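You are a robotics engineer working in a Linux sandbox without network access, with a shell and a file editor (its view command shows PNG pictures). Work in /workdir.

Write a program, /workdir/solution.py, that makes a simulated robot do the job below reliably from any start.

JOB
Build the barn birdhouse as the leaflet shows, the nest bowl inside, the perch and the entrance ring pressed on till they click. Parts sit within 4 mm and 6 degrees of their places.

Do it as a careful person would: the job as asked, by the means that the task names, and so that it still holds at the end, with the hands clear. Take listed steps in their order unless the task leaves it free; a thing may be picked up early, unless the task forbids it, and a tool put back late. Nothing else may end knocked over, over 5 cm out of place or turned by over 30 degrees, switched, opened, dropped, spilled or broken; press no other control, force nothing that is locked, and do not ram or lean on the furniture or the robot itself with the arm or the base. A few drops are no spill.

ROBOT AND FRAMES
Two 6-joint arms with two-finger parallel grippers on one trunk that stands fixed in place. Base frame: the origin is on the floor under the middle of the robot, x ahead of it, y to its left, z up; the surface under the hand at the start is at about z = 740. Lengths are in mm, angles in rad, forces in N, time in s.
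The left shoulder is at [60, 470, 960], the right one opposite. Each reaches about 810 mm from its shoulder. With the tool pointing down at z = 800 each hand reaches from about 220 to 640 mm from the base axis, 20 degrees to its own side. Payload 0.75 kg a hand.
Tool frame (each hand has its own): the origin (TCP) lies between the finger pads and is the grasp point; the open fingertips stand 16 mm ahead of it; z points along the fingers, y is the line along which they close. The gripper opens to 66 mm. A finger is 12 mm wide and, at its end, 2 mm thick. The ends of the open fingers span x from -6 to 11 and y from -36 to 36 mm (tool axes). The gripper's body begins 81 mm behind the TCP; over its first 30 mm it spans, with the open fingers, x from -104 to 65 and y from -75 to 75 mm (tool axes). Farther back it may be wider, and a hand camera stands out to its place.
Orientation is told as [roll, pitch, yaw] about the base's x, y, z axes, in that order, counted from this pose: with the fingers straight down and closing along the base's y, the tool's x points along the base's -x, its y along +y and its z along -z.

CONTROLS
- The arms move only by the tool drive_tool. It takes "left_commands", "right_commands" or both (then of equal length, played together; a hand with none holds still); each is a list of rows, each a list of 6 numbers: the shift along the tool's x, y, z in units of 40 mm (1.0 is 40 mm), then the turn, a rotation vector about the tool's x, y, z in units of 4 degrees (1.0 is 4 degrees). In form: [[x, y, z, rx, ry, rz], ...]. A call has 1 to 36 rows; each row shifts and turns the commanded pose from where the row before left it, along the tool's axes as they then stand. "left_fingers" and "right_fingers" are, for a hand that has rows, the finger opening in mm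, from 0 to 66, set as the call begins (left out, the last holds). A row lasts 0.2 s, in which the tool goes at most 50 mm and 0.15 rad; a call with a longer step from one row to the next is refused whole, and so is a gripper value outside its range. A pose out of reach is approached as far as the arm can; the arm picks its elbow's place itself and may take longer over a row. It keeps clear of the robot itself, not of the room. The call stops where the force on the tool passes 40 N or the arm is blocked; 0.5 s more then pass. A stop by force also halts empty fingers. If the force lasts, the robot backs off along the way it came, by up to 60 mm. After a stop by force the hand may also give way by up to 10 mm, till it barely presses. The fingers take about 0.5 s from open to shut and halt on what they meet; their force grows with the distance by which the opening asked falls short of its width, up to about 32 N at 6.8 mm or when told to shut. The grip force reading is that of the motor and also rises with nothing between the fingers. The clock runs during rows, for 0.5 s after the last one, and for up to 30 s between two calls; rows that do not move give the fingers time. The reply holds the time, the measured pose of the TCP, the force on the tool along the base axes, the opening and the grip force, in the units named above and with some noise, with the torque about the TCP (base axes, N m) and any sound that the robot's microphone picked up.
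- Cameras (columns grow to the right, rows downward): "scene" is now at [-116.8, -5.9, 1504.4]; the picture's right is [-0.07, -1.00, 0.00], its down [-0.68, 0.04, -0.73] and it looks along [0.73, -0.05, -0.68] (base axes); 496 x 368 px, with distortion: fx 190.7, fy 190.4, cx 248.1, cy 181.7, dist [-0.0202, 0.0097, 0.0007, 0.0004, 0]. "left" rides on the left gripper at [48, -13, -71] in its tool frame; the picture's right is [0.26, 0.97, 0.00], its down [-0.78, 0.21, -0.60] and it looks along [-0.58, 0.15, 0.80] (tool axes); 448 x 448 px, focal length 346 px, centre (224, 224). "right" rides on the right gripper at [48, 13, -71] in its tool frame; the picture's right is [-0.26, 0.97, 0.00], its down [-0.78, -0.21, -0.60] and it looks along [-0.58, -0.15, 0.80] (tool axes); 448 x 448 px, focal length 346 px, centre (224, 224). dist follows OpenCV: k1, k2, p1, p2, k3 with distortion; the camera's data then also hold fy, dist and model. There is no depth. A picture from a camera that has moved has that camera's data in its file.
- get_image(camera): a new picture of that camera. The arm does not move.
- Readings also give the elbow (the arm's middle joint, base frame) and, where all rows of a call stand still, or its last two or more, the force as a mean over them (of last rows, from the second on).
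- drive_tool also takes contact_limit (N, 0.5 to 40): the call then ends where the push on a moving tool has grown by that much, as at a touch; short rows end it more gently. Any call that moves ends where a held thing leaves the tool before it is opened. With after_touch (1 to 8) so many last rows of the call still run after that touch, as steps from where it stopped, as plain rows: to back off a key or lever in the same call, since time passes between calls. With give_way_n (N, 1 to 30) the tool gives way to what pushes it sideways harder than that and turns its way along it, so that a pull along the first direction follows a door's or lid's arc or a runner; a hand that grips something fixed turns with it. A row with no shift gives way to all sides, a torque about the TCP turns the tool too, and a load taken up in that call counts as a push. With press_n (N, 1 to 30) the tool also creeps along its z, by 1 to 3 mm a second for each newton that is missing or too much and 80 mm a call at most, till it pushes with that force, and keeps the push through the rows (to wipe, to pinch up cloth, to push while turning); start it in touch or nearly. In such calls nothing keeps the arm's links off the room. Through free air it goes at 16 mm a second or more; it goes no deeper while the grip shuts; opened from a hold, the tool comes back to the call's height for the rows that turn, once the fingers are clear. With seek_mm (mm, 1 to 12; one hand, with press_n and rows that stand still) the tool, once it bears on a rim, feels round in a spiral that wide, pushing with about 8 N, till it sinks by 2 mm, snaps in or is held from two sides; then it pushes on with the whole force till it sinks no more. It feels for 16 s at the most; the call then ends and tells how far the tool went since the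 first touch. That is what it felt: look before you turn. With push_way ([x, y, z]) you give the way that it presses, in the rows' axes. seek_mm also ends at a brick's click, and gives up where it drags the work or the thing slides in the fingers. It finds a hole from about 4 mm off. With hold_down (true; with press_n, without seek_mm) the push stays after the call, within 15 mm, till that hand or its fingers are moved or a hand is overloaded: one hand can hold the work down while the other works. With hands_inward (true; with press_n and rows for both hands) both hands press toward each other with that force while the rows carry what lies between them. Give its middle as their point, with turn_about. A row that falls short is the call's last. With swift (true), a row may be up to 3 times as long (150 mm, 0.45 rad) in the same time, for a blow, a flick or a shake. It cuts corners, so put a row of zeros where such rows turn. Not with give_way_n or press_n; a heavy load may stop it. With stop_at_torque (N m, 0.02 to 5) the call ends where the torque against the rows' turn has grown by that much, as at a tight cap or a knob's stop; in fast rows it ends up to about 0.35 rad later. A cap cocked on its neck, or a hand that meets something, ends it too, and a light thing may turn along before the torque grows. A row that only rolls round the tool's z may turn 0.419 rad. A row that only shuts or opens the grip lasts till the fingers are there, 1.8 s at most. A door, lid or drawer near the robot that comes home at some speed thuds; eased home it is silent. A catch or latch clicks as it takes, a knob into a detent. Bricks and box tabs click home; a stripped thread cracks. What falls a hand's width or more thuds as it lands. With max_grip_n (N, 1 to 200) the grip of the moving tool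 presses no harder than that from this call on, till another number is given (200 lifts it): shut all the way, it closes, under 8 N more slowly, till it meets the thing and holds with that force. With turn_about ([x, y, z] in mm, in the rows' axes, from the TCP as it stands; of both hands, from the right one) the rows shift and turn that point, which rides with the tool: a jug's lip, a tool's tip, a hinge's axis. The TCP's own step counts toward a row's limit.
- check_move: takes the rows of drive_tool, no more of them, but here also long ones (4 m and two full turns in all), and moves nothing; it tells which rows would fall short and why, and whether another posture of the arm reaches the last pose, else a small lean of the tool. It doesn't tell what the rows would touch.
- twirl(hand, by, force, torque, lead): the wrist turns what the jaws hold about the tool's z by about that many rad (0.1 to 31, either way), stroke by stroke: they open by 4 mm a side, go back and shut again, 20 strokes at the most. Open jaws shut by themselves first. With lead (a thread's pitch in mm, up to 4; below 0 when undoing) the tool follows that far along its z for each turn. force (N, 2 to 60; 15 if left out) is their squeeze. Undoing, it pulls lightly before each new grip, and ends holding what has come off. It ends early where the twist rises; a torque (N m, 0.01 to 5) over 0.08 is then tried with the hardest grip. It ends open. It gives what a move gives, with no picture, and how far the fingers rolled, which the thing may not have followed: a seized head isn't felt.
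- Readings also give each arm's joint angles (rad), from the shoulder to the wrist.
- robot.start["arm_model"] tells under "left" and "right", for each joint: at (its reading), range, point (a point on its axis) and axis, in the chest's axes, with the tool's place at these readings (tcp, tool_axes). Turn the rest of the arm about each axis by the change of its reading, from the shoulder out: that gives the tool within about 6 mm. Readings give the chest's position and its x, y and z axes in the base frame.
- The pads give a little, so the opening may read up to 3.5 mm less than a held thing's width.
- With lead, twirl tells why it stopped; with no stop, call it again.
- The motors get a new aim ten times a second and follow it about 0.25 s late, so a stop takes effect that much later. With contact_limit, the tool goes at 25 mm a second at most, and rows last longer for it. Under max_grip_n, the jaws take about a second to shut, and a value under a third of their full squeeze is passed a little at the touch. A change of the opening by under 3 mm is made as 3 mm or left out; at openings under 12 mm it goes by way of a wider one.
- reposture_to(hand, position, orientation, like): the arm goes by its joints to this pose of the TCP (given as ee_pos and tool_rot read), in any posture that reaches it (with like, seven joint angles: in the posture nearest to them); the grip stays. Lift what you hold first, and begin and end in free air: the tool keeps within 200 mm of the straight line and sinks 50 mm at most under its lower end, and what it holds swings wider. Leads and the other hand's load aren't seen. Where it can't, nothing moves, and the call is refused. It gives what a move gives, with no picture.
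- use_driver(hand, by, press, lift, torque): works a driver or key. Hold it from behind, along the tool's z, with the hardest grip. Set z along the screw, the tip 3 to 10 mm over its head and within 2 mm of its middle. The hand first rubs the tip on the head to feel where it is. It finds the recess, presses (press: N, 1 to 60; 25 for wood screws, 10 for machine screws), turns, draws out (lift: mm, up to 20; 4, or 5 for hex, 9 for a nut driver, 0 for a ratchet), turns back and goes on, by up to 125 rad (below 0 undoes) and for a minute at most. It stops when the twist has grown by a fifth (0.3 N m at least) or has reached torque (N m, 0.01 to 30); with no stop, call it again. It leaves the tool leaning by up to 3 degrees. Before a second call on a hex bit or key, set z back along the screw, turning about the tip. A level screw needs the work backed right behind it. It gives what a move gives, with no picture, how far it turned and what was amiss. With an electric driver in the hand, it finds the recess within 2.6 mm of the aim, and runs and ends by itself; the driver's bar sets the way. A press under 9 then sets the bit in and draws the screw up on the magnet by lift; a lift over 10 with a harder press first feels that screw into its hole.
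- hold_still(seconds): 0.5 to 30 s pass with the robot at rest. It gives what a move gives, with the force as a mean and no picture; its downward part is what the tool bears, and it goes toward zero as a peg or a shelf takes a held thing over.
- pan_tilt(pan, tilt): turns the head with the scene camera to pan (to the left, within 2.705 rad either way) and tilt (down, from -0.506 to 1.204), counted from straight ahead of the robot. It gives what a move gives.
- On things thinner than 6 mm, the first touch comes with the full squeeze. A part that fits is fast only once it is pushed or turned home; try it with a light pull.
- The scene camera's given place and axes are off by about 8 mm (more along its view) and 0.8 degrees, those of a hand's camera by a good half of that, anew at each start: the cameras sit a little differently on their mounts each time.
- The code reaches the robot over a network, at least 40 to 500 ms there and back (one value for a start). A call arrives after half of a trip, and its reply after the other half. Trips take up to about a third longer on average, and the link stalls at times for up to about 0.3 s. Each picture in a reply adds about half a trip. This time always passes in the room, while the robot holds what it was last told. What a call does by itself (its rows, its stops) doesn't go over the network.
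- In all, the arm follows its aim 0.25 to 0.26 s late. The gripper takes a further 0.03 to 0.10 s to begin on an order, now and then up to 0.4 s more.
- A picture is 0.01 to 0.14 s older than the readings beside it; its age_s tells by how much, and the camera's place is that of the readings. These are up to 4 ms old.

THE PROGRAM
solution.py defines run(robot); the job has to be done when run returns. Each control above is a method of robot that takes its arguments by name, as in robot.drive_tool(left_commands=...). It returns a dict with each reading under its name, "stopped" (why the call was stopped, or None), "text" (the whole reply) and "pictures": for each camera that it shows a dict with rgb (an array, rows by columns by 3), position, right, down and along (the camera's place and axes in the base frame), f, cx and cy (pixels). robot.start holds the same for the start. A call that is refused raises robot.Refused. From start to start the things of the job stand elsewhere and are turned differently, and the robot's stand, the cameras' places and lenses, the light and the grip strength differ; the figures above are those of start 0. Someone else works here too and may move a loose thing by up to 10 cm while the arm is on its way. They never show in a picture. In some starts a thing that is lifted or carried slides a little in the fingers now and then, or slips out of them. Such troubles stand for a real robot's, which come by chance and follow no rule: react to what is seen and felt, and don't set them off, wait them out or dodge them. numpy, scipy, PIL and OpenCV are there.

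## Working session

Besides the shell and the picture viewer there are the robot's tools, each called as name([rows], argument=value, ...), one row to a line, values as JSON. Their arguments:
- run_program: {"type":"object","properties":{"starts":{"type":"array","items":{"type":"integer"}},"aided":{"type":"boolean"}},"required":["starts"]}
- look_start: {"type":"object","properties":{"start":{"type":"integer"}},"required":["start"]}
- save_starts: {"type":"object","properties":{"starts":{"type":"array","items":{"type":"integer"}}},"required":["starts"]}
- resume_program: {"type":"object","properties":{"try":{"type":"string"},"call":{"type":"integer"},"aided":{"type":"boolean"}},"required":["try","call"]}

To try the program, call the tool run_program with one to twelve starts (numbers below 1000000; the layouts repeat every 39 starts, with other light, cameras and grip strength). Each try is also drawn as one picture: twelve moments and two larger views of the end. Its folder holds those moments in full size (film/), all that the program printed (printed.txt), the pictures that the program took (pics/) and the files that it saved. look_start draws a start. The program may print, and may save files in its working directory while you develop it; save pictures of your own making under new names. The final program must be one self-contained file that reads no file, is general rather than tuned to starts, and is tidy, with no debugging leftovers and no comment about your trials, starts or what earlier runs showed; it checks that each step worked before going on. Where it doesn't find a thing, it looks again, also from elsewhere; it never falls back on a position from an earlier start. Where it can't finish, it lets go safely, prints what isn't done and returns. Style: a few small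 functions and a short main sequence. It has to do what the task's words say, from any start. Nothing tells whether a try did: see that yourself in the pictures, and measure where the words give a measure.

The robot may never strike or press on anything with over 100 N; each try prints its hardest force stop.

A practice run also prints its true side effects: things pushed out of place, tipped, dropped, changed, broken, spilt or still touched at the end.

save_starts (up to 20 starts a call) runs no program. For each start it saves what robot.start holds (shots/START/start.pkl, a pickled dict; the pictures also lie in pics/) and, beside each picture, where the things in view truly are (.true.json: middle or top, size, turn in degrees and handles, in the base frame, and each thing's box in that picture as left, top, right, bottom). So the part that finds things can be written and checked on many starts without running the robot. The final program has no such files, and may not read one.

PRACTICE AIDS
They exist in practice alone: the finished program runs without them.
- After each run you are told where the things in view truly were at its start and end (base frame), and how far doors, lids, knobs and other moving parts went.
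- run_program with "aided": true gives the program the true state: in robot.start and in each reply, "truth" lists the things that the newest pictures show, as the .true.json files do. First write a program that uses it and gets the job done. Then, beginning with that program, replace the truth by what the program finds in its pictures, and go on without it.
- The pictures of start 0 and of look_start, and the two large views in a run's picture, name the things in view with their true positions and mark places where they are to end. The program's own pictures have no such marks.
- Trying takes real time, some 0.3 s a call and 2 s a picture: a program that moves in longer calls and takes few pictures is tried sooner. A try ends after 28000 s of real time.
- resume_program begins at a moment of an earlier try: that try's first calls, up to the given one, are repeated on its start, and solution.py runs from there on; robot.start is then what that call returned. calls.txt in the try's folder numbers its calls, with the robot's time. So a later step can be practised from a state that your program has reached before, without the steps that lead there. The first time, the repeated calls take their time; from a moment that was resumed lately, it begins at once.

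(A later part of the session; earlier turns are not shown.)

```bash
cd /workdir && cat src/s8*.py src/s9*.py
```

```text
# ---------------------------------------------------------------- grasps, places and plans

BACK_OFF, RACK_OPENING = 45, 46
LEANS = (-55, -45, -35, -20, 0, 10, 20, 30, 38, 45)


def holds(points, leans=LEANS, yaws=(0,), liked=20, base=EYE):
    """Tool poses in a part's frame that close along its y and lean about it, with a cost for each."""
    return [(base @ spin(Z, yaw) @ pose(DOWN, point) @ spin(Y, lean) @ shift(-PAD), abs(lean - liked) / 15 + .7 * k)
            for yaw in yaws for k, point in enumerate(points) for lean in leans]


class Part:
    """How a part is held, and where and how it goes in. Place and mouth are in the floor's frame.

    Spare grasps serve only to move the part about on the board."""

    def __init__(self, width, grasps, alike, place, mouth, depth, half, play=24, lift=32, spare=()):
        self.width, self.opening, self.lift = width, min(width + play, OPEN), lift
        self.grasps, self.costs = map(np.array, zip(*grasps, *spare))
        self.spare = np.arange(len(self.grasps)) >= len(grasps)
        self.alike = np.array([spin(Z, yaw) for yaw in range(0, 360, alike)])
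        self.place, self.mouth, self.depth, self.half = place, mouth, depth, np.array(half)


def wall_part(x):
    grasps = holds([(5, 0, 86), (25, 0, 86)], range(10, 71, 10), liked=40)
    return Part(8, grasps, 180, shift(x, 0, 0) @ spin(Z, 90), shift(x, 0, 0), TAB, (4, 28))


def gable_part(y, alike):
    grasps = holds([(29, 0, 104), (42, 0, 96)], range(10, 81, 10), range(0, alike, 180), 45)
    return Part(8, grasps, alike, shift(0, y, 0), shift(0, y, 0), TAB, (36, 4), play=30)


def panel_part(side):
    def on_slope(along, out):
        x, z = EAVE + along * UPHILL + out * OUTWARD
        return shift(side * x, 0, z) @ spin(Y, side * SLOPE)
    grasps = holds([(69, 0, 14), (69, 0, 0)], range(30, 91, 10), liked=55)
    place = on_slope(20.65, 4) @ spin(Y, -side * 90) @ spin(Z, 90)
    return Part(8, grasps, 180, place, on_slope(24.85, 11), 11, (8, 58))


def on_front(out, z):
    return shift(0, -58 - out, z) @ UPRIGHT


def on_ridge(z, yaw=0):
    return shift(0, 0, NOTCH + z) @ spin(Z, yaw)


CROSSWISE = spin(Z, 90)
PARTS = {
    "floor": Part(29, holds([(0, -33.3, -2), (0, 33.3, -2)], LEANS[2:-1], range(0, 360, 90), 10), 360, EYE, EYE, 0, (0, 0), play=8, lift=42),
    "bowl": Part(52, holds([(0, 0, 24)]) + holds([(0, 0, 28)], (-60, -55, 35), liked=0), 10, shift(0, 0, -14), EYE, 14, (21, 21)),
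    "far wall": wall_part(54), "near wall": wall_part(-54),
    "flower gable": gable_part(54, 180), "front gable": gable_part(-54, 360),
    "perch": Part(13, holds([(8, 0, 2.5)], (30, 38), (0,), 38, spin(Y, -90))
                  + holds([(-8, 0, 2.5)], (-55, -48), (180,), 0, spin(Y, -90)), 15,
                  on_front(18, PEG), on_front(8.8, PEG), 8.8, (3, 3),
                  play=16, spare=holds([(x, 0, 2.5) for x in (0, 10, -10)], LEANS[2:], (0, 180), 10, spin(Y, -90))),
    "ring": Part(48, holds([(0, 0, 2.5)], liked=0), 15, on_front(6, HOLE), on_front(6, HOLE), 6, (17, 17)),
    "beam": Part(13, holds([(x, 0, 15) for x in (0, 25, -25, 50, -50)], base=CROSSWISE), 180,
                 on_ridge(0), on_ridge(11), 11, (7, 58), spare=holds([(2.5, 0, 33)], (35, 45, 55, 68, 80), liked=0)),
    "first panel": panel_part(1), "second panel": panel_part(-1),
    "cupola": Part(28, holds([(0, 0, 17)]), 90, on_ridge(24), on_ridge(35), 11, (5, 5)),
    "hat": Part(26, holds([(0, 0, 18.5)], yaws=(0, 90)), 180, on_ridge(52), on_ridge(59), 7, (5, 5)),
    "vane": Part(49, holds([(0, 1, 31)], base=CROSSWISE) + holds([(0, -1, 31)], base=inv(CROSSWISE)), 360,
                 on_ridge(75.5, 180), on_ridge(75.5), 12.7, (6, 3)),
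}


GABLES = ["flower gable", "front gable"]
ROOF = ["beam", "first panel", "second panel", "cupola", "hat", "vane"]
HOSTS = {"perch": GABLES[1:], "ring": GABLES[1:], "beam": GABLES, "first panel": GABLES, "second panel": GABLES,
         "cupola": ["beam"], "hat": ["cupola"], "vane": ["hat"]}
# For the parts that click: how the fingers lie for the squeeze, how far they stay back from its middle,
# their opening, and their width at the click.
PINCHES = {"perch": (holds([(0, 0, 0)], (15,), (180,), 15, shift(0, -73, PEG)), 7, OPEN, 43),
           "ring": (holds([(0, 0, 0)], range(-50, -19, 5), (0,), -40, shift(0, -61, HOLE)), 21, 42, 19)}
RING_HOLD = unit((-.24, .34, .91))


def pinching(world, name, hands):
    """The hand and the tool's pose on the floor for squeezing a part home against the front gable."""
    (grasps, short, opening, _), options = PINCHES[name], []
    for hand, (grasp, cost) in itertools.product(hands, grasps):
        grasp = grasp @ shift(0, 0, -short)
        tool = world.pose("floor") @ grasp
        joints = backward(hand, [tool @ shift(0, 0, -back) for back in range(0, 61, 10)])
        room = Room(world, hand, [name] + GABLES[1:] * (name == "perch"), PARK[OTHER[hand]] if len(hands) > 1 else None)
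        value = min(leeway(joints).min() * 60, room.clearance(joints, opening).min() * 2, 3)
        options += [(value - cost - 4 * world.tried(tool), len(options), hand, grasp)] * int(value > -4)
    if not options:
        raise Trouble(f"there is no room to press the {name} on")
    log('pinching', max(options)[:3])
    return max(options)[2:]


def ease(world, name, frame, way=Z * 30, rough=False):
    """How much room (mm) there is to hold a part at a pose, by hand, like pose and grasp; negative if none."""
    part, values = PARTS[name], []
    tools = (frame @ part.alike)[:, None] @ part.grasps
    for hand in HANDS:
        joints = backward(hand, np.stack([tools, tools @ shift(0, 0, -BACK_OFF), shift(way) @ tools], 2))
        value = np.minimum(leeway(joints).min(2) * 80, 12)
        if not rough and (value > 0).any():
            room = Room(world, hand, [name], PARK[OTHER[hand]])
            clear = room.clearance(joints[value > 0].reshape(-1, 6), part.opening, nimble=3)
            value[value > 0] = np.minimum(value[value > 0], clear.reshape(-1, 3).min(1))
        value[world.tried(tools)] = -1
        awkward = (joints[:, :, 0, [3, 5]] ** 2).sum(-1) / 30 + np.maximum(1.1 - joints[..., 2].min(2), 0)
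        if name == "floor":
            value = np.minimum(value, np.maximum(75 - 60 * joints[:, :, 0, 1], 4))
        values.append(value / (1 + awkward))
    return np.array(values)


def ease_at_place(world, name, site):
    """The ease of putting a part in. The ring is held so that the other hand gets at it."""
    part = PARTS[name]
    way = (site @ part.mouth)[:3, 2] * (part.depth + 15)
    askew = ((part.place @ part.alike)[:, None] @ part.grasps)[..., :3, 0] @ RING_HOLD < .98
    return np.where(part.spare | askew & (name == "ring"), -20, ease(world, name, site @ part.place, way))


class Move:
    """The easiest hand and grasp for carrying a part, from the ease at both ends."""

    def __init__(self, name, picking, placing):
        part, value = PARTS[name], np.minimum(picking.max(1), placing.max(1))
        side, grasp = np.unravel_index((value - part.costs + 20 * (value > 1) + 10 * (value > 2.5)).argmax(), value.shape)
        like = part.alike[picking[side, :, grasp].argmax()]
        self.ease, self.hand, self.grasp = value[side, grasp], HANDS[side], like @ part.grasps[grasp]
        self.turn = part.alike[placing[side, :, grasp].argmax()] @ inv(like)


def foreseen(world, name, site):
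    """The world as it should be when a part's turn comes."""
    future = copy.deepcopy(world)
    for earlier in itertools.takewhile(lambda other: other != name, PARTS):
        future.put(earlier, None, site @ PARTS[earlier].place, 0)
    return future


def mounting(world, name, site):
    future = foreseen(world, name, site)
    return Move(name, ease(future, name, future.pose(name)), ease_at_place(future, name, site))


def crowded(world, name, rest, stands, margin):
    """Whether anything is within the margin round a part that rests on the board at each of these stands."""
    flat = carry(rest, HULLS[name])
    spans = zip(flat.min(0)[:2] - margin + 8, flat.max(0)[:2] + margin - 8)
    grid = level(list(itertools.product(*[np.linspace(a, b, 2 + int((b - a) / 16)) for a, b in spans])), 9)
    points = grid @ stands[:, :3, :3].transpose(0, 2, 1) + stands[:, None, :3, 3]
    return distances(points, world.obstacles([name], ground=False), ground=False).min(1) < 8


def resting_places(world, name, rest, site):
    """Free poses on the board for a loose part."""
    spots = np.array([shift(x, y, 0) for x in range(-140, 141, 20) for y in range(-375, 376, 25)])
    yaws = np.array([spin(Z, yaw) for yaw in range(0, 1 if name in ("bowl", "ring") else 360, 30)])
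    stands = (spots[:, None] @ yaws).reshape(-1, 4, 4)
    corners = np.array(list(itertools.product(*carry(rest, SHAPES[name].boxes[0]).T)))
    corners = corners @ stands[:, :3, :3].transpose(0, 2, 1) + stands[:, None, :3, 3]
    stands = world.pose("board") @ stands[(np.abs(corners[..., :2]) < [190 if name == "floor" else 162, 392]).all((1, 2))]
    if name == "floor":
        return stands[~crowded(world, name, rest, stands, 10)] @ rest
    stands = stands[~crowded(world, name, rest, stands, 16)]
    return stands[~crowded(foreseen(world, name, site), name, rest, stands, 16)] @ rest


def relays(world, name, rest, site, goal):
    """Moves to resting places, each with the lesser of its own ease and that of going on to the goal."""
    source, future = world.pose(name), foreseen(world, name, site)
    picking, near, ranked = ease(world, name, source), site if name == "floor" else source, []
    for frame in sorted(resting_places(world, name, rest, site), key=lambda frame: np.dot(gap(frame, near), (1, .5)))[:900]:
        there = ease(world, name, frame, rough=True).max(1)
        first, second = np.minimum(picking.max(1), there).max(), np.minimum(there, goal.max(1)).max()
        if first > 1:
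            ranked.append((-min(first, second, 8), len(ranked), frame))
    for _, rank, frame in sorted(ranked)[:60]:
        move = Move(name, picking, ease(world, name, frame))
        if move.ease > 1:
            value = min(move.ease, Move(name, ease(future, name, frame), goal).ease)
            yield value, -rank, move, frame @ move.turn
            if value > 6:
                return


def relay(world, name, site):
    """A move to a resting place from which a part gets on more easily. Gives the move and the pose."""
    goal = ease_at_place(foreseen(world, name, site), name, site)
    options = list(relays(world, name, LOOSE[name][2][0], site, goal))
    if not options and name == "beam":
        raising = np.where(PARTS[name].spare & (PARTS[name].costs < 4), 12, -20) + 0 * goal
        options = list(relays(world, name, shift(0, 0, 7) @ spin(Y, 90), site, raising))
    if not options:
        raise Trouble(f"the {name} is out of reach")
    return max(options)[2:]


def skid(world, hand, load):
    """Joint rows that slide the gripped floor over the board till the shoulder has the strength to lift it."""
    tool, room, options = world.pose(hand), Room(world, hand, ["floor"]), []
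    for angle, steps in itertools.product(range(0, 360, 15), range(1, 18)):
        rows = backward(hand, [shift(spin(Z, angle)[:3, 0] * 10 * k + Z * 8) @ tool for k in range(steps)])
        options.append((max(rows[-1, 1] - 1.06, 0) * 200 + steps, len(options), rows))
    least = min(room.clearance(options[0][2], 29, load)[0] - .5, 6)
    return next(rows for *_, rows in sorted(options) if room.clearance(rows, 29, load).min() > least)


def handle(world, racks, way):
    """The hand and the tool's pose on the board for sliding the board along a way by one of these racks."""
    options = []
    for rack, hand in itertools.product(racks, HANDS):
        base, end = shift(RACKED[rack][:2, 3], 0) @ CROSSWISE, RACKS[rack][1] / 2 - 12
        grasps, costs = map(np.array, zip(*holds([(0, 0, 10), (end, 0, 10)], LEANS[4:], (0, 180), 20, base)))
        tools, room = world.pose("board") @ grasps, Room(world, hand, rival=PARK[OTHER[hand]])
        joints = backward(hand, np.stack([tools, shift(way * 1.6) @ tools, tools @ shift(0, 0, -BACK_OFF)], 1))
        for grasp, cost, rows in zip(grasps, costs, joints):
            clear = room.clearance(rows[::2], RACK_OPENING).min()
            options.append((min(leeway(rows).min() * 40, clear * 4, 14) - cost, len(options), hand, grasp))
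    if max(options)[0] < 0:
        raise Trouble("the board can't be moved")
    return max(options)[2:]


VIEWS = np.array([spin(Z, azimuth) @ spin(Y, 90 + elevation) @ spin(Z, roll) for azimuth in range(0, 360, 15)
                  for elevation in (12, 25, 38, 50, 62, 75) for roll in range(0, 360, 30)])


def vantages(world, hand, point, distance, wish, unlike=(), ignore=()):
    """Postures with a free view of a point, best first: along the wished direction, and unlike earlier ones."""
    reaches = [shift(point) @ VIEWS @ shift(0, 0, -distance * scale) for scale in (1, 1.3)]
    cameras = np.vstack(reaches) @ spin(X, -11)
    joints = backward(hand, cameras @ inv(world.pose(hand + " eye", hand)))
    cost = norm(unit(point - cameras[:, :3, 3]) - unit(wish), axis=1) * norm(wish) * 1500
    cost += norm((joints - world.joints(hand)) * LEVERS, axis=1) * .4 + np.repeat([0, 250], len(VIEWS))
    if len(unlike):
        cost -= norm((joints[:, None] - unlike) * [1.5, 1.5, 1.5, 1, 1.5, .6], axis=2).min(1) * 500
    room, sight = Room(world, hand), Room(world, hand, ignore)
    for k in sorted(np.flatnonzero(leeway(joints) > .06), key=cost.__getitem__):
        ray = point + np.outer(np.linspace(25, distance * .8, 20), unit(cameras[k, :3, 3] - point))
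        if sight.free(ray).min() > 4 and room.clearance(joints[k], OPEN)[0] > 28:
            yield joints[k]

# ---------------------------------------------------------------- finding the parts

SMALL = ("beam", "bowl", "hat", "ring", "cupola", "perch")
SWEEPS = [(-60, -290), (-60, 290), (-80, 150), (-80, -100), (110, -90), (110, 60), (90, 330), (-150, 380),
          (-150, -380), (60, -380), (170, 250)]


class Scout:
    """Moves the hand cameras about to calibrate the arms and to find things."""

    def __init__(self, robot):
        self.robot, self.world = robot, World()
        self.arms = {hand: Arm(robot, self.world, hand) for hand in HANDS}
        self.eyes = Eyes(robot, self.world)

    def post(self, hand, point, distance, wish, unlike=(), ignore=()):
        """Turns a hand's camera on a point. False where the arm can't get a view."""
        for joints in itertools.islice(vantages(self.world, hand, point, distance, wish, unlike, ignore), 3):
            with contextlib.suppress(Trouble):
                self.arms[hand].travel(joints, OPEN)
                return True
        return False

    def watch(self, hand, *view, **options):
        if self.post(hand, *view, **options):
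            self.eyes.take(hand)
            return True
        return False

    def nearer(self, point):
        """The hand on a point's side, or else the empty one; the other arm is parked."""
        hand = min(HANDS, key=lambda hand: (bool(self.arms[hand].load), norm(point - SHOULDER[hand])))
        self.arms[OTHER[hand]].park()
        return hand

    def overview(self, names):
        """Finds large things with the head's camera."""
        for arm in self.arms.values():
            arm.park()
        for pan, tilt in ((0, .9), (-.25, .8), (.25, 1)):
            self.robot.pan_tilt(pan=pan, tilt=tilt)
            self.eyes.take("scene")
            if all(self.eyes.spot(name) for name in names):
                return
        raise Trouble(f"the {' or the '.join(names)} is not in sight")

    def calibrate(self, hand):
        """Views the floor from unlike postures, which tells the arm's errors."""
        used = []
        self.arms[OTHER[hand]].park()
        for distance in (300, 250, 280, 230, 250):
            if self.watch(hand, self.world.pose("floor")[:3, 3], distance, -Z * .4, used):
                used.append(self.world.joints(hand))
                if self.eyes.measure("floor", far=False) or self.eyes.spot("floor"):
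                    self.eyes.measure_all([name for name in self.world.known() if name != "floor"])
                    for name in self.missing(SMALL) * (len(used) > 2):
                        self.eyes.spot(name)

    def missing(self, names):
        return [name for name in names if name not in self.world.parent]

    def sweep(self, names, first=()):
        """Looks over the board place by place, and then closer at what was glimpsed, till these things are found."""
        places = [*first, *carry(self.world.pose("board"), level(SWEEPS, 15))]
        glimpsed = []
        for point in places:
            if self.missing(names) and self.watch(self.nearer(point), point, 290, -Z, ignore=SHAPES):
                self.eyes.measure_all(self.world.known())
                for name in self.missing(names):
                    if not self.eyes.spot(name):
                        glimpsed += [(name, place) for place in self.eyes.glimpses(name)]
        for k, (name, point) in enumerate(glimpsed[:12]):
            again = any(norm(point - other) < 30 for _, other in glimpsed[:k])
            wish = -Z + unit(point - SHOULDER[HANDS[int(point[1] < 0)]]) * again
            if self.missing([name]) and self.watch(self.nearer(point), point, 190, wish):
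                self.eyes.spot(name)

    def regard(self, hand, name):
        """Measures a part that the other hand holds. True if it is seen."""
        frame = self.world.pose(name) @ shift(SHAPES[name].boxes[0].mean(0))
        for wish in (frame[:3, 1], -frame[:3, 1], -Z):
            if self.watch(hand, frame[:3, 3], 220, wish, ignore=[name]):
                self.world.slacken(name, 2)
                if self.eyes.measure(name):
                    return True
        return False

    def inspect(self, name, parent, frame):
        """Looks for a thing at a given seat, from one side after another. True if it is there."""
        point = carry(self.world.pose(parent) @ frame, SHAPES[name].boxes[0].mean(0))
        for wish in (X - Z, Y - Z, -Y - Z):
            self.world.put(name, parent, frame, spread(1.5, 1.5))
            if self.watch(self.nearer(point), point, 230, wish * .6, ignore=[name]) and self.eyes.measure(name):
                return True
        self.world.forget(name)
        return False

    def orient(self, name):
        """Tells which way round the perch or the hat lies, by the dark of its socket or slot."""
        world, eyes = self.world, self.eyes
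        frame = world.pose(name)
        for side in (1, -1, 0):
            wish = -Z if name == "hat" else frame[:3, 2] * side - Z * .6
            if self.watch(self.nearer(frame[:3, 3]), frame[:3, 3], 150, wish * 2, ignore=[name]) and eyes.measure(name):
                toward = unit(world.pose(eyes.eye, name)[:3, 3])[2]
                if name == "hat":
                    marks, flip = [level(np.outer([-5, 5], way), 23.5) for way in np.eye(2)], spin(Z, 90)
                else:
                    marks, flip = [level(circle(radius), np.sign(toward) * 18) for radius in (1.2, 4.3)], spin(X, 180)
                seen = [eyes.picture.project(carry(world.pose(name, eyes.eye), points)) for points in marks]
                inner, outer = [np.median(sample(eyes.picture.tint, pixels[None])[..., 0]) for pixels in seen]
                log('orient', name, toward, inner, outer)
                if abs(toward) > .45:
                    right = inner < outer if name == "hat" else (inner < outer - .15) == (toward < 0)
                    return eyes.rest(name, world.pose(name) @ (EYE if right else flip), 1, 2)
        raise Trouble(f"it can't be seen which way the {name} lies")

    def survey(self):
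        self.overview(["board", "floor"])
        for name, frame in RACKED.items():
            self.world.put(name, "board", frame, spread(.8, 1))
        for hand in HANDS:
            self.calibrate(hand)
        self.sweep(SMALL)
        self.home = self.world.pose("board")
```

```bash
cd /workdir && sed -n 1,260p src/sa*.py
```

```text
# ---------------------------------------------------------------- handling the parts

class Lost(Trouble):
    """A part is not where it was thought to be."""

    def __init__(self, name):
        super().__init__(f"the {name} is not where it was")
        self.name = name


class Handler(Scout):
    """Picks parts up, carries them and puts them down."""

    def __init__(self, robot):
        super().__init__(robot)
        self.places, self.snapped, self.oriented = {}, set(), set()

    def behold(self, hand, name, scale=1):
        self.eyes.take(hand)
        self.world.slacken(name, scale)
        return self.eyes.measure(name)

    def pick(self, name, move):
        world, hand, arm, part = self.world, move.hand, self.arms[move.hand], PARTS[name]

        def tool(back):
            return world.pose(name) @ move.grasp @ shift(0, 0, -back)
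        self.arms[OTHER[hand]].park()
        arm.travel(backward(hand, tool(BACK_OFF)), part.opening)
        for back in (26, 17) if name == "floor" else (20, 0):
            if not self.behold(hand, name, .7):
                raise Lost(name)
            arm.glide(tool(back), 7)
        arm.settle(tool(back), 1)
        if back:
            arm.glide(tool(0), 4)
            log('      entered', to_twist(inv(tool(0)) @ arm.tool()) * [1, 1, 1, 57, 57, 57])
        if (inv(tool(0)) @ arm.tool())[2, 3] < (-5.5 if back else -3.5) or gap(tool(0), arm.tool())[0] > 7:
            world.blocked.append(tool(0))
            self.let_go(hand, name)
            raise Trouble(f"the way to the {name} is blocked")
        width = arm.grip(0)
        log('gripped', name, width, to_twist(inv(tool(0)) @ arm.tool()) * [1, 1, 1, 57, 57, 57])
        if abs(width - part.width + 1) > 5:
            self.let_go(hand, name)
            raise Trouble(f"the fingers missed the {name}")
        out = (world.pose("floor") @ part.mouth)[:3, 2] if world.parent[name] == "floor" else Z
        self.move, self.source = move, world.pose(name, "board")
        askew = to_twist(shift(-PAD) @ inv(tool(0)) @ arm.tool() @ shift(PAD)) * [1, 0, 1, 0, 1, 0]
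        world.put(name, hand, inv(move.grasp @ about(PAD, to_pose(askew))), spread(.8, .8))
        arm.load, arm.unladen = name, arm.sag
        if name == "floor":
            arm.sag = arm.sag + LADEN
            arm.follow(skid(world, hand, arm.carried()), free=False)
            log('skid', arm.joints())
        arm.glide(shift(out * part.lift) @ arm.tool(), 5, free=False)
        self.check_hold(hand, name, 2)
        log('in hand', name, world.opening[hand], to_twist(shift(-PAD) @ world.pose(name, hand) @ move.grasp @ shift(PAD)) * [1, 1, 1, 57, 57, 57])

    def check_hold(self, hand, name, scale=1):
        if self.world.opening[hand] < 3 or not self.behold(hand, name, scale):
            raise Lost(name)

    def let_go(self, hand, name):
        arm = self.arms[hand]
        arm.sag, arm.load = arm.unladen if arm.load else arm.sag, None
        arm.grip(PARTS[name].opening)
        arm.glide(arm.tool() @ shift(0, 0, -BACK_OFF), 7)

    def set_down(self, hand, name, frame):
        world, arm = self.world, self.arms[hand]

        def tool(height):
            return shift(0, 0, height) @ frame @ inv(world.pose(name, hand))
        arm.travel(backward(hand, tool(PARTS[name].lift)))
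        self.check_hold(hand, name)
        arm.glide(tool(7), 7)
        arm.settle(tool(7), 2)
        arm.glide(tool(-5), 2, free=False)
        log('set down', to_twist(inv(frame) @ world.pose(name)) * [1, 1, 1, 57, 57, 57])
        reached = world.pose(name)
        yaw = np.degrees(to_twist(reached @ inv(frame))[5])
        self.eyes.rest(name, shift(reached[:2, 3], frame[2, 3]) @ spin(Z, yaw) @ pose(frame[:3, :3]), 2.5, 2.5)
        self.let_go(hand, name)
        if not self.behold(hand, name):
            raise Lost(name)

    def shift_aside(self, name, site):
        move, frame = relay(self.world, name, site)
        log('relay', name, move.hand, move.ease, frame[:3, 3])
        self.pick(name, move)
        self.set_down(move.hand, name, frame)

    def drag(self, racks, way):
        """Slides the board over the table by one of these empty racks."""
        world = self.world
        hand, grasp = handle(world, racks, way)
        arm = self.arms[hand]

        def tool(back):
            return world.pose("board") @ grasp @ shift(0, 0, -back)
        self.arms[OTHER[hand]].park()
        arm.travel(backward(hand, tool(BACK_OFF)), RACK_OPENING)
        self.eyes.take(hand)
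        self.eyes.measure_all(world.known())
        arm.glide(tool(0), 7)
        arm.settle(tool(0), 1.5)
        if abs(arm.grip(0) - 24) < 4:
            point = carry(arm.tool(), PAD)
            with contextlib.suppress(Trouble):
                arm.haul(way)
            self.follow_board(point, (carry(arm.tool(), PAD) - point) * [1, 1, 0])
        arm.grip(RACK_OPENING)
        arm.glide(arm.tool() @ shift(0, 0, -BACK_OFF), 7)
        self.locate_board(hand)

    def follow_board(self, point, moved):
        """Notes that a point of the board has moved; pulled off its middle, the board turns as well."""
        board = self.world.pose("board")
        lever = (point - board[:3, 3]) * [1, 1, 0]
        yaw = np.degrees(np.cross(lever, moved)[2] / (lever @ lever + 230 ** 2))
        log('board moved', moved, yaw)
        move = adjoint(inv(board) @ shift(point))
        cover = move @ spread((3, 3, .2), (.1, .1, 2)) @ move.T
        self.world.put("board", None, shift(moved) @ about(point, spin(Z, yaw)) @ board, cover)

    def locate_board(self, hand):
        """Measures the board anew by the house and by what else stands on it."""
        point = self.world.pose("floor")[:3, 3]
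        for slant in (1, .3, 2):
            wish = unit(unit((point - SHOULDER[hand]) * [1, 1, 0]) * slant - Z)
            if self.watch(hand, point, 280, wish, ignore=SHAPES) and (self.eyes.measure("floor") or self.eyes.spot("floor")):
                self.eyes.measure_all(self.world.known())
                return log('board', to_twist(self.world.pose('board')) * [1, 1, 1, 57, 57, 57])
        raise Trouble("the floor is not to be seen")

    def clinch(self, name, hands):
        """Squeezes the perch or the ring home, with one finger behind the gable. True at its snap."""
        hand, grasp = pinching(self.world, name, hands)
        arm, (opening, width), clear = self.arms[hand], PINCHES[name][2:], (148 - grasp[2, 3]) / -grasp[2, 2]

        def tool(back):
            return self.world.pose("floor") @ grasp @ shift(0, 0, -back)
        if len(hands) > 1:
            self.arms[OTHER[hand]].park()
        arm.travel(backward(hand, tool(clear)), opening)
        if not self.behold(hand, "floor") | self.eyes.measure("front gable"):
            raise Lost("floor")
        reached = opening
        with contextlib.suppress(Trouble):
            arm.glide(tool(0), 7)
            arm.settle(tool(0), 1)
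            if gap(tool(0), arm.tool())[0] < 4:
                reached = arm.grip(width - 9)
        log('clinch', hand, grasp[:3, 2], self.world.opening[hand], arm.heard, arm.reply[hand + '_gripper_force'], to_twist(inv(tool(0)) @ arm.tool()) * [1, 1, 1, 57, 57, 57])
        if "snap" in arm.heard or "click" in arm.heard:
            self.snapped.add(name)
        else:
            self.world.blocked.append(tool(0))
        arm.grip(opening)
        arm.glide(tool(clear), 8)
        self.world.slacken("floor", 2)
        if reached < width - 5 and name not in self.snapped:
            raise Lost(name)
        return name in self.snapped


PECKS = [(0, 0), (0, 0), (0, .6), (0, -.6), (.6, 0), (-.6, 0), (0, 1.2), (0, -1.2)]


class Fitting:
    """Brings a held part to its place. Motions are told in the mouth's frame, from where the part begins to enter."""

    def __init__(self, builder, name):
        self.builder, self.world, self.name, self.part = builder, builder.world, name, PARTS[name]
        self.hand, self.place = builder.move.hand, self.part.place @ builder.move.turn
        self.arm, self.cameras, self.hosts = builder.arms[self.hand], [self.hand], HOSTS.get(name, ["floor"])
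        self.tip = inv(self.place) @ self.part.mouth @ shift(0, 0, -self.part.depth)
        self.hold = self.world.pose(name, self.hand) @ self.tip
        self.weights = np.r_[1, 1, .3, np.maximum(self.part.half[::-1] * .5, 12), max(self.part.half.max() * .8, 12)]

    def mouth(self):
        """The mouth's pose, as the parts that form it really stand."""
        frames = [self.world.pose(host) @ inv(self.builder.places[host]) for host in self.hosts]
        if len(frames) == 1:
            return frames[0] @ self.part.mouth
        ends = [carry(frame, self.part.mouth[:3, 3] + Y * y) for frame, y in zip(frames, (54, -54))]
        return pose((self.world.pose("floor") @ self.part.mouth)[:3, :3], np.mean(ends, 0))

    def tool(self, motion):
        return self.mouth() @ motion @ inv(self.hold)

    def reached(self):
        return inv(self.mouth()) @ self.world.pose(self.name) @ self.tip

    def sunk(self):
        """How deep the part is in, at its highest corner."""
        corners = carry(self.reached(), level(rect(*self.part.half * 1.6), 0))
        beside = self.name == "perch" and norm(corners.mean(0)[:2]) > 3
        return 0 if beside else -corners[:, 2].max()

    def report(self, tag):
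        log(tag, to_twist(self.reached()) * [1, 1, 1, 57, 57, 57], round(self.sunk(), 1))

    def sight(self):
        """Measures the part and the house with the cameras that are on them."""
        world, eyes, seen = self.world, self.builder.eyes, set()
        bearing = list(dict.fromkeys(["floor", *self.hosts]))
        others = [name for name in self.builder.places if name not in [*bearing, self.name, "bowl"]]
        for name in [*bearing, *others, self.name]:
            world.slacken(name, .6 if name == "floor" else 1)
        for hand in self.cameras:
            eyes.take(hand)
            seen |= {name for name in bearing if eyes.measure(name, far=name not in seen)}
            eyes.measure_all(others)
            seen |= {name for name in [self.name] if eyes.measure(name, far=name not in seen)}
        self.report('sight')
        if self.name not in seen:
            raise Lost(self.name)
        if not seen & set(bearing):
            raise Lost("floor")

    def hover(self, motion, within):
        self.hold = self.world.pose(self.name, self.hand) @ self.tip
        self.arm.glide(self.tool(shift(0, 0, 4) @ motion), 4)
        self.arm.settle(self.tool(motion), within, self.hold, self.weights)
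        self.report('hover')

    def slide(self, motions, short=False):
        tools = np.array([self.tool(motion) for motion in motions])
        self.arm.follow(self.arm.supple(tools, self.hold, self.weights) if short else backward(self.hand, tools), free=False)
        self.report('slide')
        self.sight()

    def approach(self):
        other, point = OTHER[self.hand], carry(self.mouth(), (0, 0, 14))
        aside = np.sign(self.part.mouth[1, 3]) * (self.name in GABLES)
        self.arm.travel(backward(self.hand, self.tool(shift(0, aside * 14, 24))))
        wish = unit(unit((point - SHOULDER[other]) * [1, 1, 0]) - Z * .5) * .6
        if "panel" in self.name:
            wish = wish * .6 - self.mouth()[:3, 2] * .7
        if self.name in PINCHES:
            wish = self.world.pose("floor")[:3, :3] @ (X - Z * .4)
        if self.name != "bowl" and self.builder.post(other, point, 200, wish, ignore=[self.name]):
            self.cameras.insert(0, other)
        self.sight()
        self.hover(shift(0, aside * 2, 6), 1.6)

    def circling(self, radius, z):
        """A rubbing motion. On the roof it keeps across the ridge, as the gables would tilt along it."""
        angles, twist = np.linspace(0, 4 * np.pi, 20), radius / max(self.part.half.max(), 25)
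        sizes = np.minimum(angles / np.pi, 1) * np.minimum(4 - angles / np.pi, 1)
        return [shift(radius * size * np.cos(angle), radius * size * np.sin(angle) * (self.name not in ROOF), z)
                @ spin(Z, np.degrees(twist * size * np.sin(angle * 1.5)) * .7) for angle, size in zip(angles, sizes)]

    def hook(self):
        """Hangs the ring on its collar by its top, lets it centre itself there, and swings it on."""
        stations = np.array([(2, 1, 8), (2, -2.5, 8), (-1.5, -3, 8), (-1.2, -4, 2), (-.5, -5.5, 1)])
        rows = np.vstack([np.linspace(first, second, 4, False) for first, second in zip(stations, stations[1:])])
```

```bash
cd /workdir && sed -n 261,500p src/sa*.py; cat src/sb*.py; cat devrun.py
```

```text
        motions = [shift(0, lift, z) @ about((0, 17, 0), spin(X, -tilt)) for lift, z, tilt in rows]
        self.hover(motions[0], .8)
        self.slide(motions[1:])

    def enter(self):
        """Gets the part's end into its mouth: by straight tries a little apart, and by feeling round for it."""
        for attempt, aim in enumerate(PECKS):
            self.sight()
            if self.name == "ring":
                self.hook()
            else:
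                self.hover(shift(aim, 1.8), .5)
                self.slide([shift(aim, z) for z in np.linspace(1, -3.5, 6)], short=True)
            for radius in (1.3, 2.3)[:max(0, attempt // 3 if self.name in (*ROOF, "perch") else attempt + 1)]:
                if self.sunk() < 1.4:
                    self.slide(self.circling(radius, -3.5))
            if self.sunk() >= 1.4:
                return
            self.arm.glide(self.tool(shift(0, 0, 6)), 3)
        raise Trouble(f"the {self.name} does not go in")

    def seat(self):
        """Slides the part home, or as far as it goes before its snap."""
        depth = self.part.depth - 2 * (self.name in PINCHES)
        for radius, beyond in ((0, 1), (1, 2), (1.8, 4), (2.5, 6)):
            if self.sunk() > depth - 1.6 - .8 * (self.name in ROOF):
                return
            zs = np.linspace(-max(self.sunk(), 3), -depth - beyond, 8)
            self.slide([shift(0, 0, z) for z in zs] + (self.circling(radius, zs[-1]) if radius else []))
        if self.sunk() < depth / 2:
            raise Trouble(f"the {self.name} sticks")

    def straighten(self):
        """Draws a leaning roof back over the floor's middle by the part that sits on it."""
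        for gain in (1, 1.5, 2):
            lean = (self.world.pose(self.name, "floor") - self.place)[1, 3]
            log('lean', round(lean, 1), [round((self.world.pose(g, 'floor') @ shift(0, 0, 125))[1, 3], 1) for g in GABLES])
            if abs(lean) < 1.5:
                return
            self.slide([shift(0, -lean * gain * share, -self.part.depth) for share in (.3, .6, 1)])

    def release(self):
        offset = to_twist(inv(self.place) @ self.world.pose(self.name, "floor"))
        self.world.put(self.name, "floor", self.place, spread(1.5, 1.5), offset * .7)
        self.builder.places[self.name] = self.place
        self.builder.let_go(self.hand, self.name)
        self.sight()


class Builder(Handler):
    """Works through the leaflet, taking up each part from the state that it is in."""

    def site(self):
        """Where the floor is, or is to go: near enough for both arms, the path toward the right one."""
        if "floor" in self.places:
            return self.world.pose("floor")
        board = self.world.pose("board")
        return shift(carry(board, (-98, 12 - board[1, 3], 0))[:2], BOARD + 26)

    def in_the_way(self, name):
        world, site = self.world, self.site()
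        plot = inv([site @ shift(0, -10, 0)]), np.array([[80, 90, 100]])
        near = distances(carry(world.pose(name), HULLS[name]), plot, False).min()
        return near < 12 or near < 60 and mounting(world, name, site).ease < 2

    def misplaced(self, name):
        if name == "floor" or name in self.snapped:
            return False
        part, frame = PARTS[name], self.world.pose(name, "floor")
        middle = shift(SHAPES[name].boxes[0].mean(0))
        mm, degrees = min([gap(frame @ like @ middle, part.place @ middle) for like in part.alike], key=lambda miss: miss[1])
        if len(part.alike) > 4:
            degrees = np.degrees(np.arccos(np.clip(frame[:3, 2] @ part.place[:3, 2], -1, 1)))
        log('off', name, round(mm, 1), round(degrees, 1))
        return (mm > 4.7 or degrees > 8) if name in PINCHES else (mm > 3.2 or degrees > 5)

    def at_the_brink(self, name):
        return carry(self.world.pose(name, "board"), HULLS[name])[:, 0].min() < -168

    def clear_of(self, hinders):
        """Moves one loose part that hinders aside. True if none does."""
        for name in SMALL:
            if name in self.world.parent and name not in self.places and hinders(name):
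                self.shift_aside(name, self.site())
                return False
        return True

    def empty_racks(self, side):
        return [name for name in RACKED if name in self.places and RACKED[name][1, 3] * side > 0]

    def drawn(self, side):
        """How far one side of the board has come from where it was."""
        return carry(self.world.pose("board"), Y * side * 220) - carry(self.home, Y * side * 220)

    def fetch(self, name):
        move = mounting(self.world, name, self.site())
        side = np.sign(RACKED[name][1, 3]) if name in RACKED else 0
        log('plan', name, move.hand, round(move.ease, 1), 'z', move.grasp[:3, 2])
        if move.ease < 1.5 and self.empty_racks(side) and norm(self.drawn(side)) < 70:
            if self.clear_of(self.at_the_brink):
                self.drag(self.empty_racks(side), -X * (50 if move.ease < -10 else 28))
        elif move.ease > 1:
            if name != "floor" or self.clear_of(self.in_the_way):
                self.pick(name, move)
        elif name in LOOSE:
            if name != "floor" or self.clear_of(self.in_the_way):
                self.shift_aside(name, self.site())
        else:
            raise Trouble(f"the {name} is out of reach")

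    def return_board(self):
        """Pushes the board back if it was drawn far."""
        for _ in range(4):
            side = max((1, -1), key=lambda side: norm(self.drawn(side)))
            if norm(self.drawn(side)) < 36:
                return
            self.drag(self.empty_racks(side), -self.drawn(side) * [1, 1, 0])
        raise Trouble("the board is not back in its place")

    def fit(self, name):
        if name == "floor":
            self.set_down(self.move.hand, name, self.site())
            self.places[name] = EYE
            return
        fitting = self.f = Fitting(self, name)
        fitting.approach()
        try:
            fitting.enter()
            fitting.seat()
            if name == "ring" and not any(self.clinch(name, [OTHER[fitting.hand]]) for _ in range(2)):
                raise Trouble("the ring did not click")
        except Trouble:
            fitting.arm.glide(fitting.tool(shift(0, 0, 24)), 4)
            raise
        if name in ROOF:
            fitting.straighten()
        fitting.release()

    def advance(self, name):
        """Takes the next step with a part. True once it is in place."""
        world = self.world
        if name not in world.parent:
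            raise Lost(name)
        elif world.parent[name] in HANDS:
            self.fit(name)
        elif name not in self.places:
            if name in ("perch", "hat") and name not in self.oriented:
                self.orient(name)
                self.oriented.add(name)
            self.fetch(name)
        elif self.misplaced(name):
            del self.places[name]
        elif name in PINCHES and name not in self.snapped:
            if not self.clinch(name, HANDS):
                raise Trouble(f"the {name} did not click")
            world.put(name, "floor", self.places[name], spread(1, 1))
        else:
            return True
        return False

    def refind(self, name):
        """Looks for a lost part: in the fingers, where it last was, and then all over the board."""
        world = self.world
        for hand, arm in self.arms.items():
            if arm.load == name:
                if world.opening[hand] > 3 and self.regard(OTHER[hand], name):
                    return
                self.let_go(hand, name)
        if name == "floor":
            hand = self.nearer(world.pose(name)[:3, 3])
            with contextlib.suppress(Trouble):
                return self.locate_board(hand)
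            self.overview([name])
            return self.locate_board(hand)
        last = [world.pose(name)[:3, 3]] if name in world.parent else []
        world.forget(name)
        self.oriented.discard(name)
        place = self.places.pop(name, PARTS[name].place)
        if last and norm(last[0] - (self.site() @ place)[:3, 3]) < 40 and self.inspect(name, "floor", place):
            self.places[name] = place
        elif name in LOOSE:
            self.sweep([name], [np.r_[point[:2], BOARD + 15] for point in last])
        else:
            self.inspect(name, "board", RACKED[name])

    def mount(self, name):
        troubles = 0
        for _ in range(20):
            try:
                if self.advance(name):
                    return
            except Trouble as trouble:
                print(f"{name}: {trouble}")
                log('TROUBLE', trouble)
                troubles += 1
                if troubles > 3:
                    raise
                if isinstance(trouble, Lost):
                    self.refind(trouble.name)
        raise Trouble(f"the {name} does not get to its place")

    def review(self):
        """Looks the house over from both sides. Gives the parts that are not in place."""
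        seen = {"floor", "bowl"}
        for hand in HANDS:
            self.arms[OTHER[hand]].park()
            point = carry(self.world.pose("floor"), (0, 0, 110))
            if self.watch(hand, point, 260, unit(point - SHOULDER[hand]), ignore=self.places):
                for name in self.places:
                    self.world.slacken(name)
                seen |= {name for name in self.places if name != "bowl" and self.eyes.measure(name, far=name not in seen)}
        log('review', seen)
        return [name for name in PARTS if name not in self.places or self.misplaced(name)]

    def retire(self):
        """Puts back what a hand still holds, and takes both hands away."""
        for hand, arm in self.arms.items():
            if arm.load:
                name = arm.load
                with contextlib.suppress(Trouble, self.robot.Refused):
                    arm.glide(shift(0, 0, 30) @ arm.tool())
                    self.set_down(hand, name, self.world.pose("board") @ self.source)
        for arm in self.arms.values():
            with contextlib.suppress(Trouble, self.robot.Refused):
                if arm.load:
                    self.let_go(arm.hand, arm.load)
                arm.park()


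def run(robot):
    builder = Builder(robot)
    try:
        builder.survey()
        for name in PARTS:
            builder.mount(name)
        builder.return_board()
        undone = builder.review()
    except (Trouble, robot.Refused) as trouble:
        print("Stopped:", trouble)
        undone = [name for name in PARTS if name not in builder.places]
    builder.retire()
    print("Not in place: " + ", ".join(undone) if undone else "The birdhouse is built.")
"""dev wrapper: logging, overlays, checkpoints"""
import sys,os,pickle,time,copy,traceback
sys.path.insert(0,'/workdir')
import bird, cv2; cv2.setNumThreads(1)
from bird import *
del run
np.set_printoptions(precision=2,suppress=True,linewidth=190)
class Proxy:
    def __init__(s,robot,n=0): s._r=robot; s.n=n; s.start=robot.start; s.Refused=robot.Refused; s.t=0; s.last=None
    def __getattr__(s,k):
        f=getattr(s._r,k)
        def call(**kw):
            s.n+=1; r=f(**kw); s.t=r.get('time',s.t); s.last=r
            if r.get('stopped') or r.get('heard') or 'out of reach' in r.get('text',''): log('  !!',k,r.get('stopped'),r.get('heard'),r['text'][:260].replace('\n',' | '))
            if k!='get_image':
                h='left' if 'left_commands' in kw or kw.get('hand')=='left' else 'right'
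                print(s.n,f'{s.t:.1f}',k,h,len(kw.get(h+'_commands',[])),np.round(r[h+'_ee_pos'],1),'F',np.round(r[h+'_ft_force'],0),'w',r[h+'_gripper_width'],'q',np.round(backward(h,read_pose(r,h)),3).tolist(),file=CALLF,flush=True)
            return r
        return call
P=[None]; SH=[0]
def log(*a):
    print(f'[{P[0].n} {P[0].t:.0f}s]',*a,file=LOGF,flush=True)
bird.log=log
def snap(world):
    w=copy.copy(world); w.state=world.state.copy(); w.cover=world.cover.astype(np.float64).copy()
    for k in ('parent','base','read','opening'): setattr(w,k,dict(getattr(world,k)))
    w.blocked=list(getattr(world,"blocked",[]))
    return w
_take=Eyes.take
def take(s,camera):
    _take(s,camera); SH[0]=P[0].n
    s.rec=dict(n=P[0].n,data=P[0].last['pictures'][camera],camera=camera,cast=s.cast[camera].copy(),before=snap(s.world),fits=[],truth=P[0].last.get('truth'),mount=s.mount)
    dump(s)
def dump(s):
    s.rec['after']=snap(s.world); pickle.dump(s.rec,open(f'look_{s.rec["n"]:04d}.pkl','wb'))
Eyes.take=take
_measure=Eyes.measure
def measure(s,name,*a,**k):
    s.last=None; p0=s.world.pose(name,s.eye) if name in s.world.parent else None
    ok=_measure(s,name,*a,**k); f=s.last
    if f is not None:
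        g=gap(p0,f.frame)
        log(f'    {s.eye[0]} {name}: {"ok" if ok else "NO"} q{f.quality:.2f} f{f.fill:.2f} n{f.count} s{f.surprise:.1f} d{g[0]:.1f}/{g[1]:.1f}'+(f' x{-s.scale}' if s.scale else ''))
        s.rec['fits'].append((name,f.frame,ok,f.quality)); dump(s)
    return ok
Eyes.measure=measure
_spot=Eyes.spot
def spot(s,name,*a,**k):
    t=time.time(); ok=_spot(s,name,*a,**k)
    if ok:
        F=s.world.pose(name); log(f'    {s.eye[0]} spot {name}: {F[:3,3].round(0)} yaw {np.degrees(np.arctan2(F[1,0],F[0,0])):.0f} ({time.time()-t:.1f}s)')
        s.rec['fits'].append((name,s.world.pose(name,s.eye),ok,0)); dump(s)
    return ok
Eyes.spot=spot
def checkpoint(b,tag=''):
    r=b.robot; b.robot=b.eyes.robot=None
    for a in b.arms.values(): a.robot=None
    pickle.dump(b,open(f'ck_{r.n:04d}.pkl','wb')); attach(b,r); log('== checkpoint',tag)
def attach(b,r):
    b.robot=b.eyes.robot=r
    for a in b.arms.values(): a.robot=r
def begin(robot,n=0):
    global LOGF,CALLF
    CALLF=open('moves.txt','w'); LOGF=open('log.txt','w'); P[0]=Proxy(robot,n); return P[0]
def resume(robot,folder,n):
    r=begin(robot,n); b=pickle.load(open(f'/workdir/runs/{folder}/ck_{n:04d}.pkl','rb')); attach(b,r)
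    for a in b.arms.values():
        if not hasattr(a,'sag'): a.sag=a.lags.mean(0); a.drag=DRAG; a.unladen=a.sag
    if not hasattr(b.world,"blocked"): b.world.blocked=[]
    if not hasattr(b,'places'): b.places={'floor':EYE,**{n:b.world.base[n] for n in b.world.known() if b.world.parent[n]=='floor'}}
    return b

def whole(robot,folder=None,n=0,upto=None,before=None):
    if folder: b=resume(robot,folder,n)
    else: b=Builder(begin(robot))
    try:
        if before: before(b)
        if not folder: b.survey(); checkpoint(b,'survey')
        for name in PARTS:
            if name in b.places and (name not in PINCHES or name in b.snapped): continue
            b.mount(name); checkpoint(b,name)
            if name==upto: print('UPTO',name); return
        b.return_board()
        print('ALL DONE',b.review())
    except Exception as e: log(traceback.format_exc()); print('FAILED',repr(e))
    try: b.retire()
    except Exception as e: log(traceback.format_exc()); print('RETIRE FAILED',repr(e))
```

```bash
cd /workdir && cp -r src src_c8 && cat gt.py rp.py ed.py build.py tr.py | head -120; python gt.py 030; cat solution.py; nproc; free -g | head -2
```

```text
"""gable tops (y offset at z=125) and beam offset at checkpoints or looks"""
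from lk import *
def st(w):
    o=[(w.pose(g,'floor')@shift(0,0,125))[1,3]-y for g,y in zip(GABLES,(54,-54))]
    b=w.pose('beam','floor')[:3,3]-[0,0,NOTCH] if w.parent.get('beam')=='floor' else None
    return f"{o[0]:.1f}/{o[1]:.1f}"+(f" b{b[1]:.1f}" if b is not None else '')
run=sys.argv[1]
if len(sys.argv)>3:
    a,b=map(int,sys.argv[2:4]); k=int(sys.argv[4]) if len(sys.argv)>4 else 1
    ns=[n for n in sorted(int(f[-8:-4]) for f in glob.glob(f'runs/{run}/look_*.pkl')) if a<=n<=b]
    ns=[n for n in ns if n+1 not in ns][::k]
    print('; '.join(f"{n}: {st(load(run,n)['after'])}" for n in ns))
else:
    for d in sorted(glob.glob(f'runs/{run}_start*')):
        o=[]
        for f in sorted(glob.glob(d+'/ck_*.pkl'))[6:]:
            o.append(f"{int(f[-8:-4])}: "+st(pickle.load(open(f,'rb')).world))
        print(d.split('start')[1],'; '.join(o[:7]))
"""rp.py run from to : per slide -> hover estimate before, sight after"""
import sys,re
run,a,b=sys.argv[1],int(sys.argv[2]),int(sys.argv[3]); out=[]; prev=None
def f(l):
    v=[float(x) for x in re.findall(r'-?\d+\.?\d*',l.split('[',2)[2].split(']')[0])]; return v
for l in open(f'/workdir/runs/{run}/log.txt',errors='ignore'):
    m=re.match(r'\[(\d+) \d+s\] (\w+)',l)
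    if not m or not a<=int(m[1])<=b: continue
    k=m[2]
    if k=='hover': v=f(l); hov=f"h({v[0]:.1f},{v[1]:.1f},{v[2]:.1f},y{v[5]:.1f})"
    if k=='sight' and prev=='slide':
        v=f(l); out.append(f"{m[1]} {hov} s({v[0]:.1f},{v[1]:.1f},{v[2]:.1f}|{v[3]:.1f},{v[4]:.1f},{v[5]:.1f})"); hov='  '
    if k in('TROUBLE','lean','off'): out.append(re.sub(r'np.float64|\[\d+ \d+s\] ','',l.strip()))
    if k in('hover','slide','sight'): prev=k
print('\n'.join(out))
def sub(f,a,b,n=1):
    f=f if '.' in f else __import__('glob').glob(f'/workdir/src/{f}*.py')[0]
    s=open(f).read(); assert s.count(a)>=1,(f,a); assert n==0 or s.count(a)==1,(f,'many',a); open(f,'w').write(s.replace(a,b))
import glob
src=''.join(open(f).read().rstrip('\n')+'\n\n' for f in sorted(glob.glob('/workdir/src/s*.py'))).rstrip('\n')+'\n'
open('/workdir/bird.py','w').write(src)
"""truth layouts as frames"""
from dv import *
ab={'birdhouse floor':'floor','nest bowl':'bowl','ridge beam':'beam','wooden cupola':'cupola','cupola roof':'hat','entrance ring':'ring','wooden perch':'perch','birdhouse project board':'board'}
def frames(things):
    out={}
    for x in things:
        n=ab.get(x['name']); c=np.array(x['centre']); R=spin(Z,x['yaw'])
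        if n=='board': out[n]=shift(c[:2],746)@spin(Z,x['yaw']+90)
        elif n=='floor': out[n]=shift(c)@R@shift(0,10,13)
        elif n=='perch': out[n]=shift(c[:2],752.5)@R@spin(X,90)
        elif n=='beam': out[n]=shift(c)@R@(spin(Y,90) if x['tilt']>45 else EYE)@shift(0,0,-15.5)
        elif n: out[n]=shift(c)@R@shift(0,0,{'bowl':-17,'cupola':-17.5,'hat':-11.75,'ring':0}[n])
    return out
def layout(s):
    d={}
    for c in ('scene','left','right'): d.update(frames(json.load(open(f'/workdir/shots/{s%39}/pics/000_{c}.true.json'))['things']))
    for n,f in RACKED.items(): d[n]=d['board']@f
    return d
def world_of(d):
    w=World()
    for h in HANDS: w.read[h]=PARK[h]; w.opening[h]=66
    for n,f in d.items(): w.put(n,None,f,spread(1,1))
    return w
103 241: 1.7/0.3
108 302: 0.4/0.7
111 288: 0.1/0.4; 358: 0.5/-0.0; 417: 0.5/0.1; 513: 0.8/-0.2 b-0.9
78 257: -0.2/-0.4; 328: -0.7/-0.1; 365: 1.4/0.0; 415: 0.7/-0.5 b-0.0; 477: 0.6/0.2 b0.2; 510: -0.6/-0.4 b-0.6; 547: -0.0/-0.3 b-0.7
80 267: -1.0/0.3; 323: 0.5/0.3; 396: 0.4/-5.3; 478: 5.3/-2.1 b0.5; 613: 0.5/-0.7 b-1.6; 650: -0.3/-0.5 b0.4; 686: 0.2/-0.6 b0.3
83 363: 0.0/-0.4; 436: -0.7/-0.4; 473: 1.1/0.4; 545: 0.7/-1.1 b-1.5; 703: -1.0/-1.2 b-2.0; 748: 1.3/0.4 b-0.1; 778: 0.9/-0.3 b-0.3
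84 267: -0.7/0.2; 339: -0.6/-0.5; 384: 1.6/0.7; 437: 0.8/-0.7 b-0.6; 476: 0.0/-0.2 b-0.4; 525: -0.8/-1.1 b-0.6; 557: -0.3/-0.7 b0.3
86 266: 0.5/0.2; 361: -0.2/-0.3; 398: 0.8/0.2
88 326: 0.6/-0.1; 389: 0.9/0.1; 430: 0.8/0.2; 498: 0.9/-6.2 b-1.3
92 314: -1.9/0.5; 382: -1.0/0.3; 425: 4.7/0.3
98 272: 0.1/0.7; 338: 0.2/0.2; 374: 1.1/0.2; 515: 0.1/-2.0 b-1.4; 552: -0.2/-1.1 b-1.1; 600: -0.3/-1.2 b0.6; 645: 0.1/-1.2 b-0.3
99 335: -0.6/0.3; 403: -0.8/0.3; 443: 0.6/0.2; 486: 0.4/-1.4 b-1.2; 532: 0.2/-0.2 b-0.4; 585: -0.1/-0.1 b-0.6; 620: 1.0/-0.2 b-0.6
import sys; sys.path.insert(0,'/workdir')
from devrun import *
def run(robot):
    whole(robot)
2
               total        used        free      shared  buff/cache   available
Mem:               3           0           2           0           0           3
```

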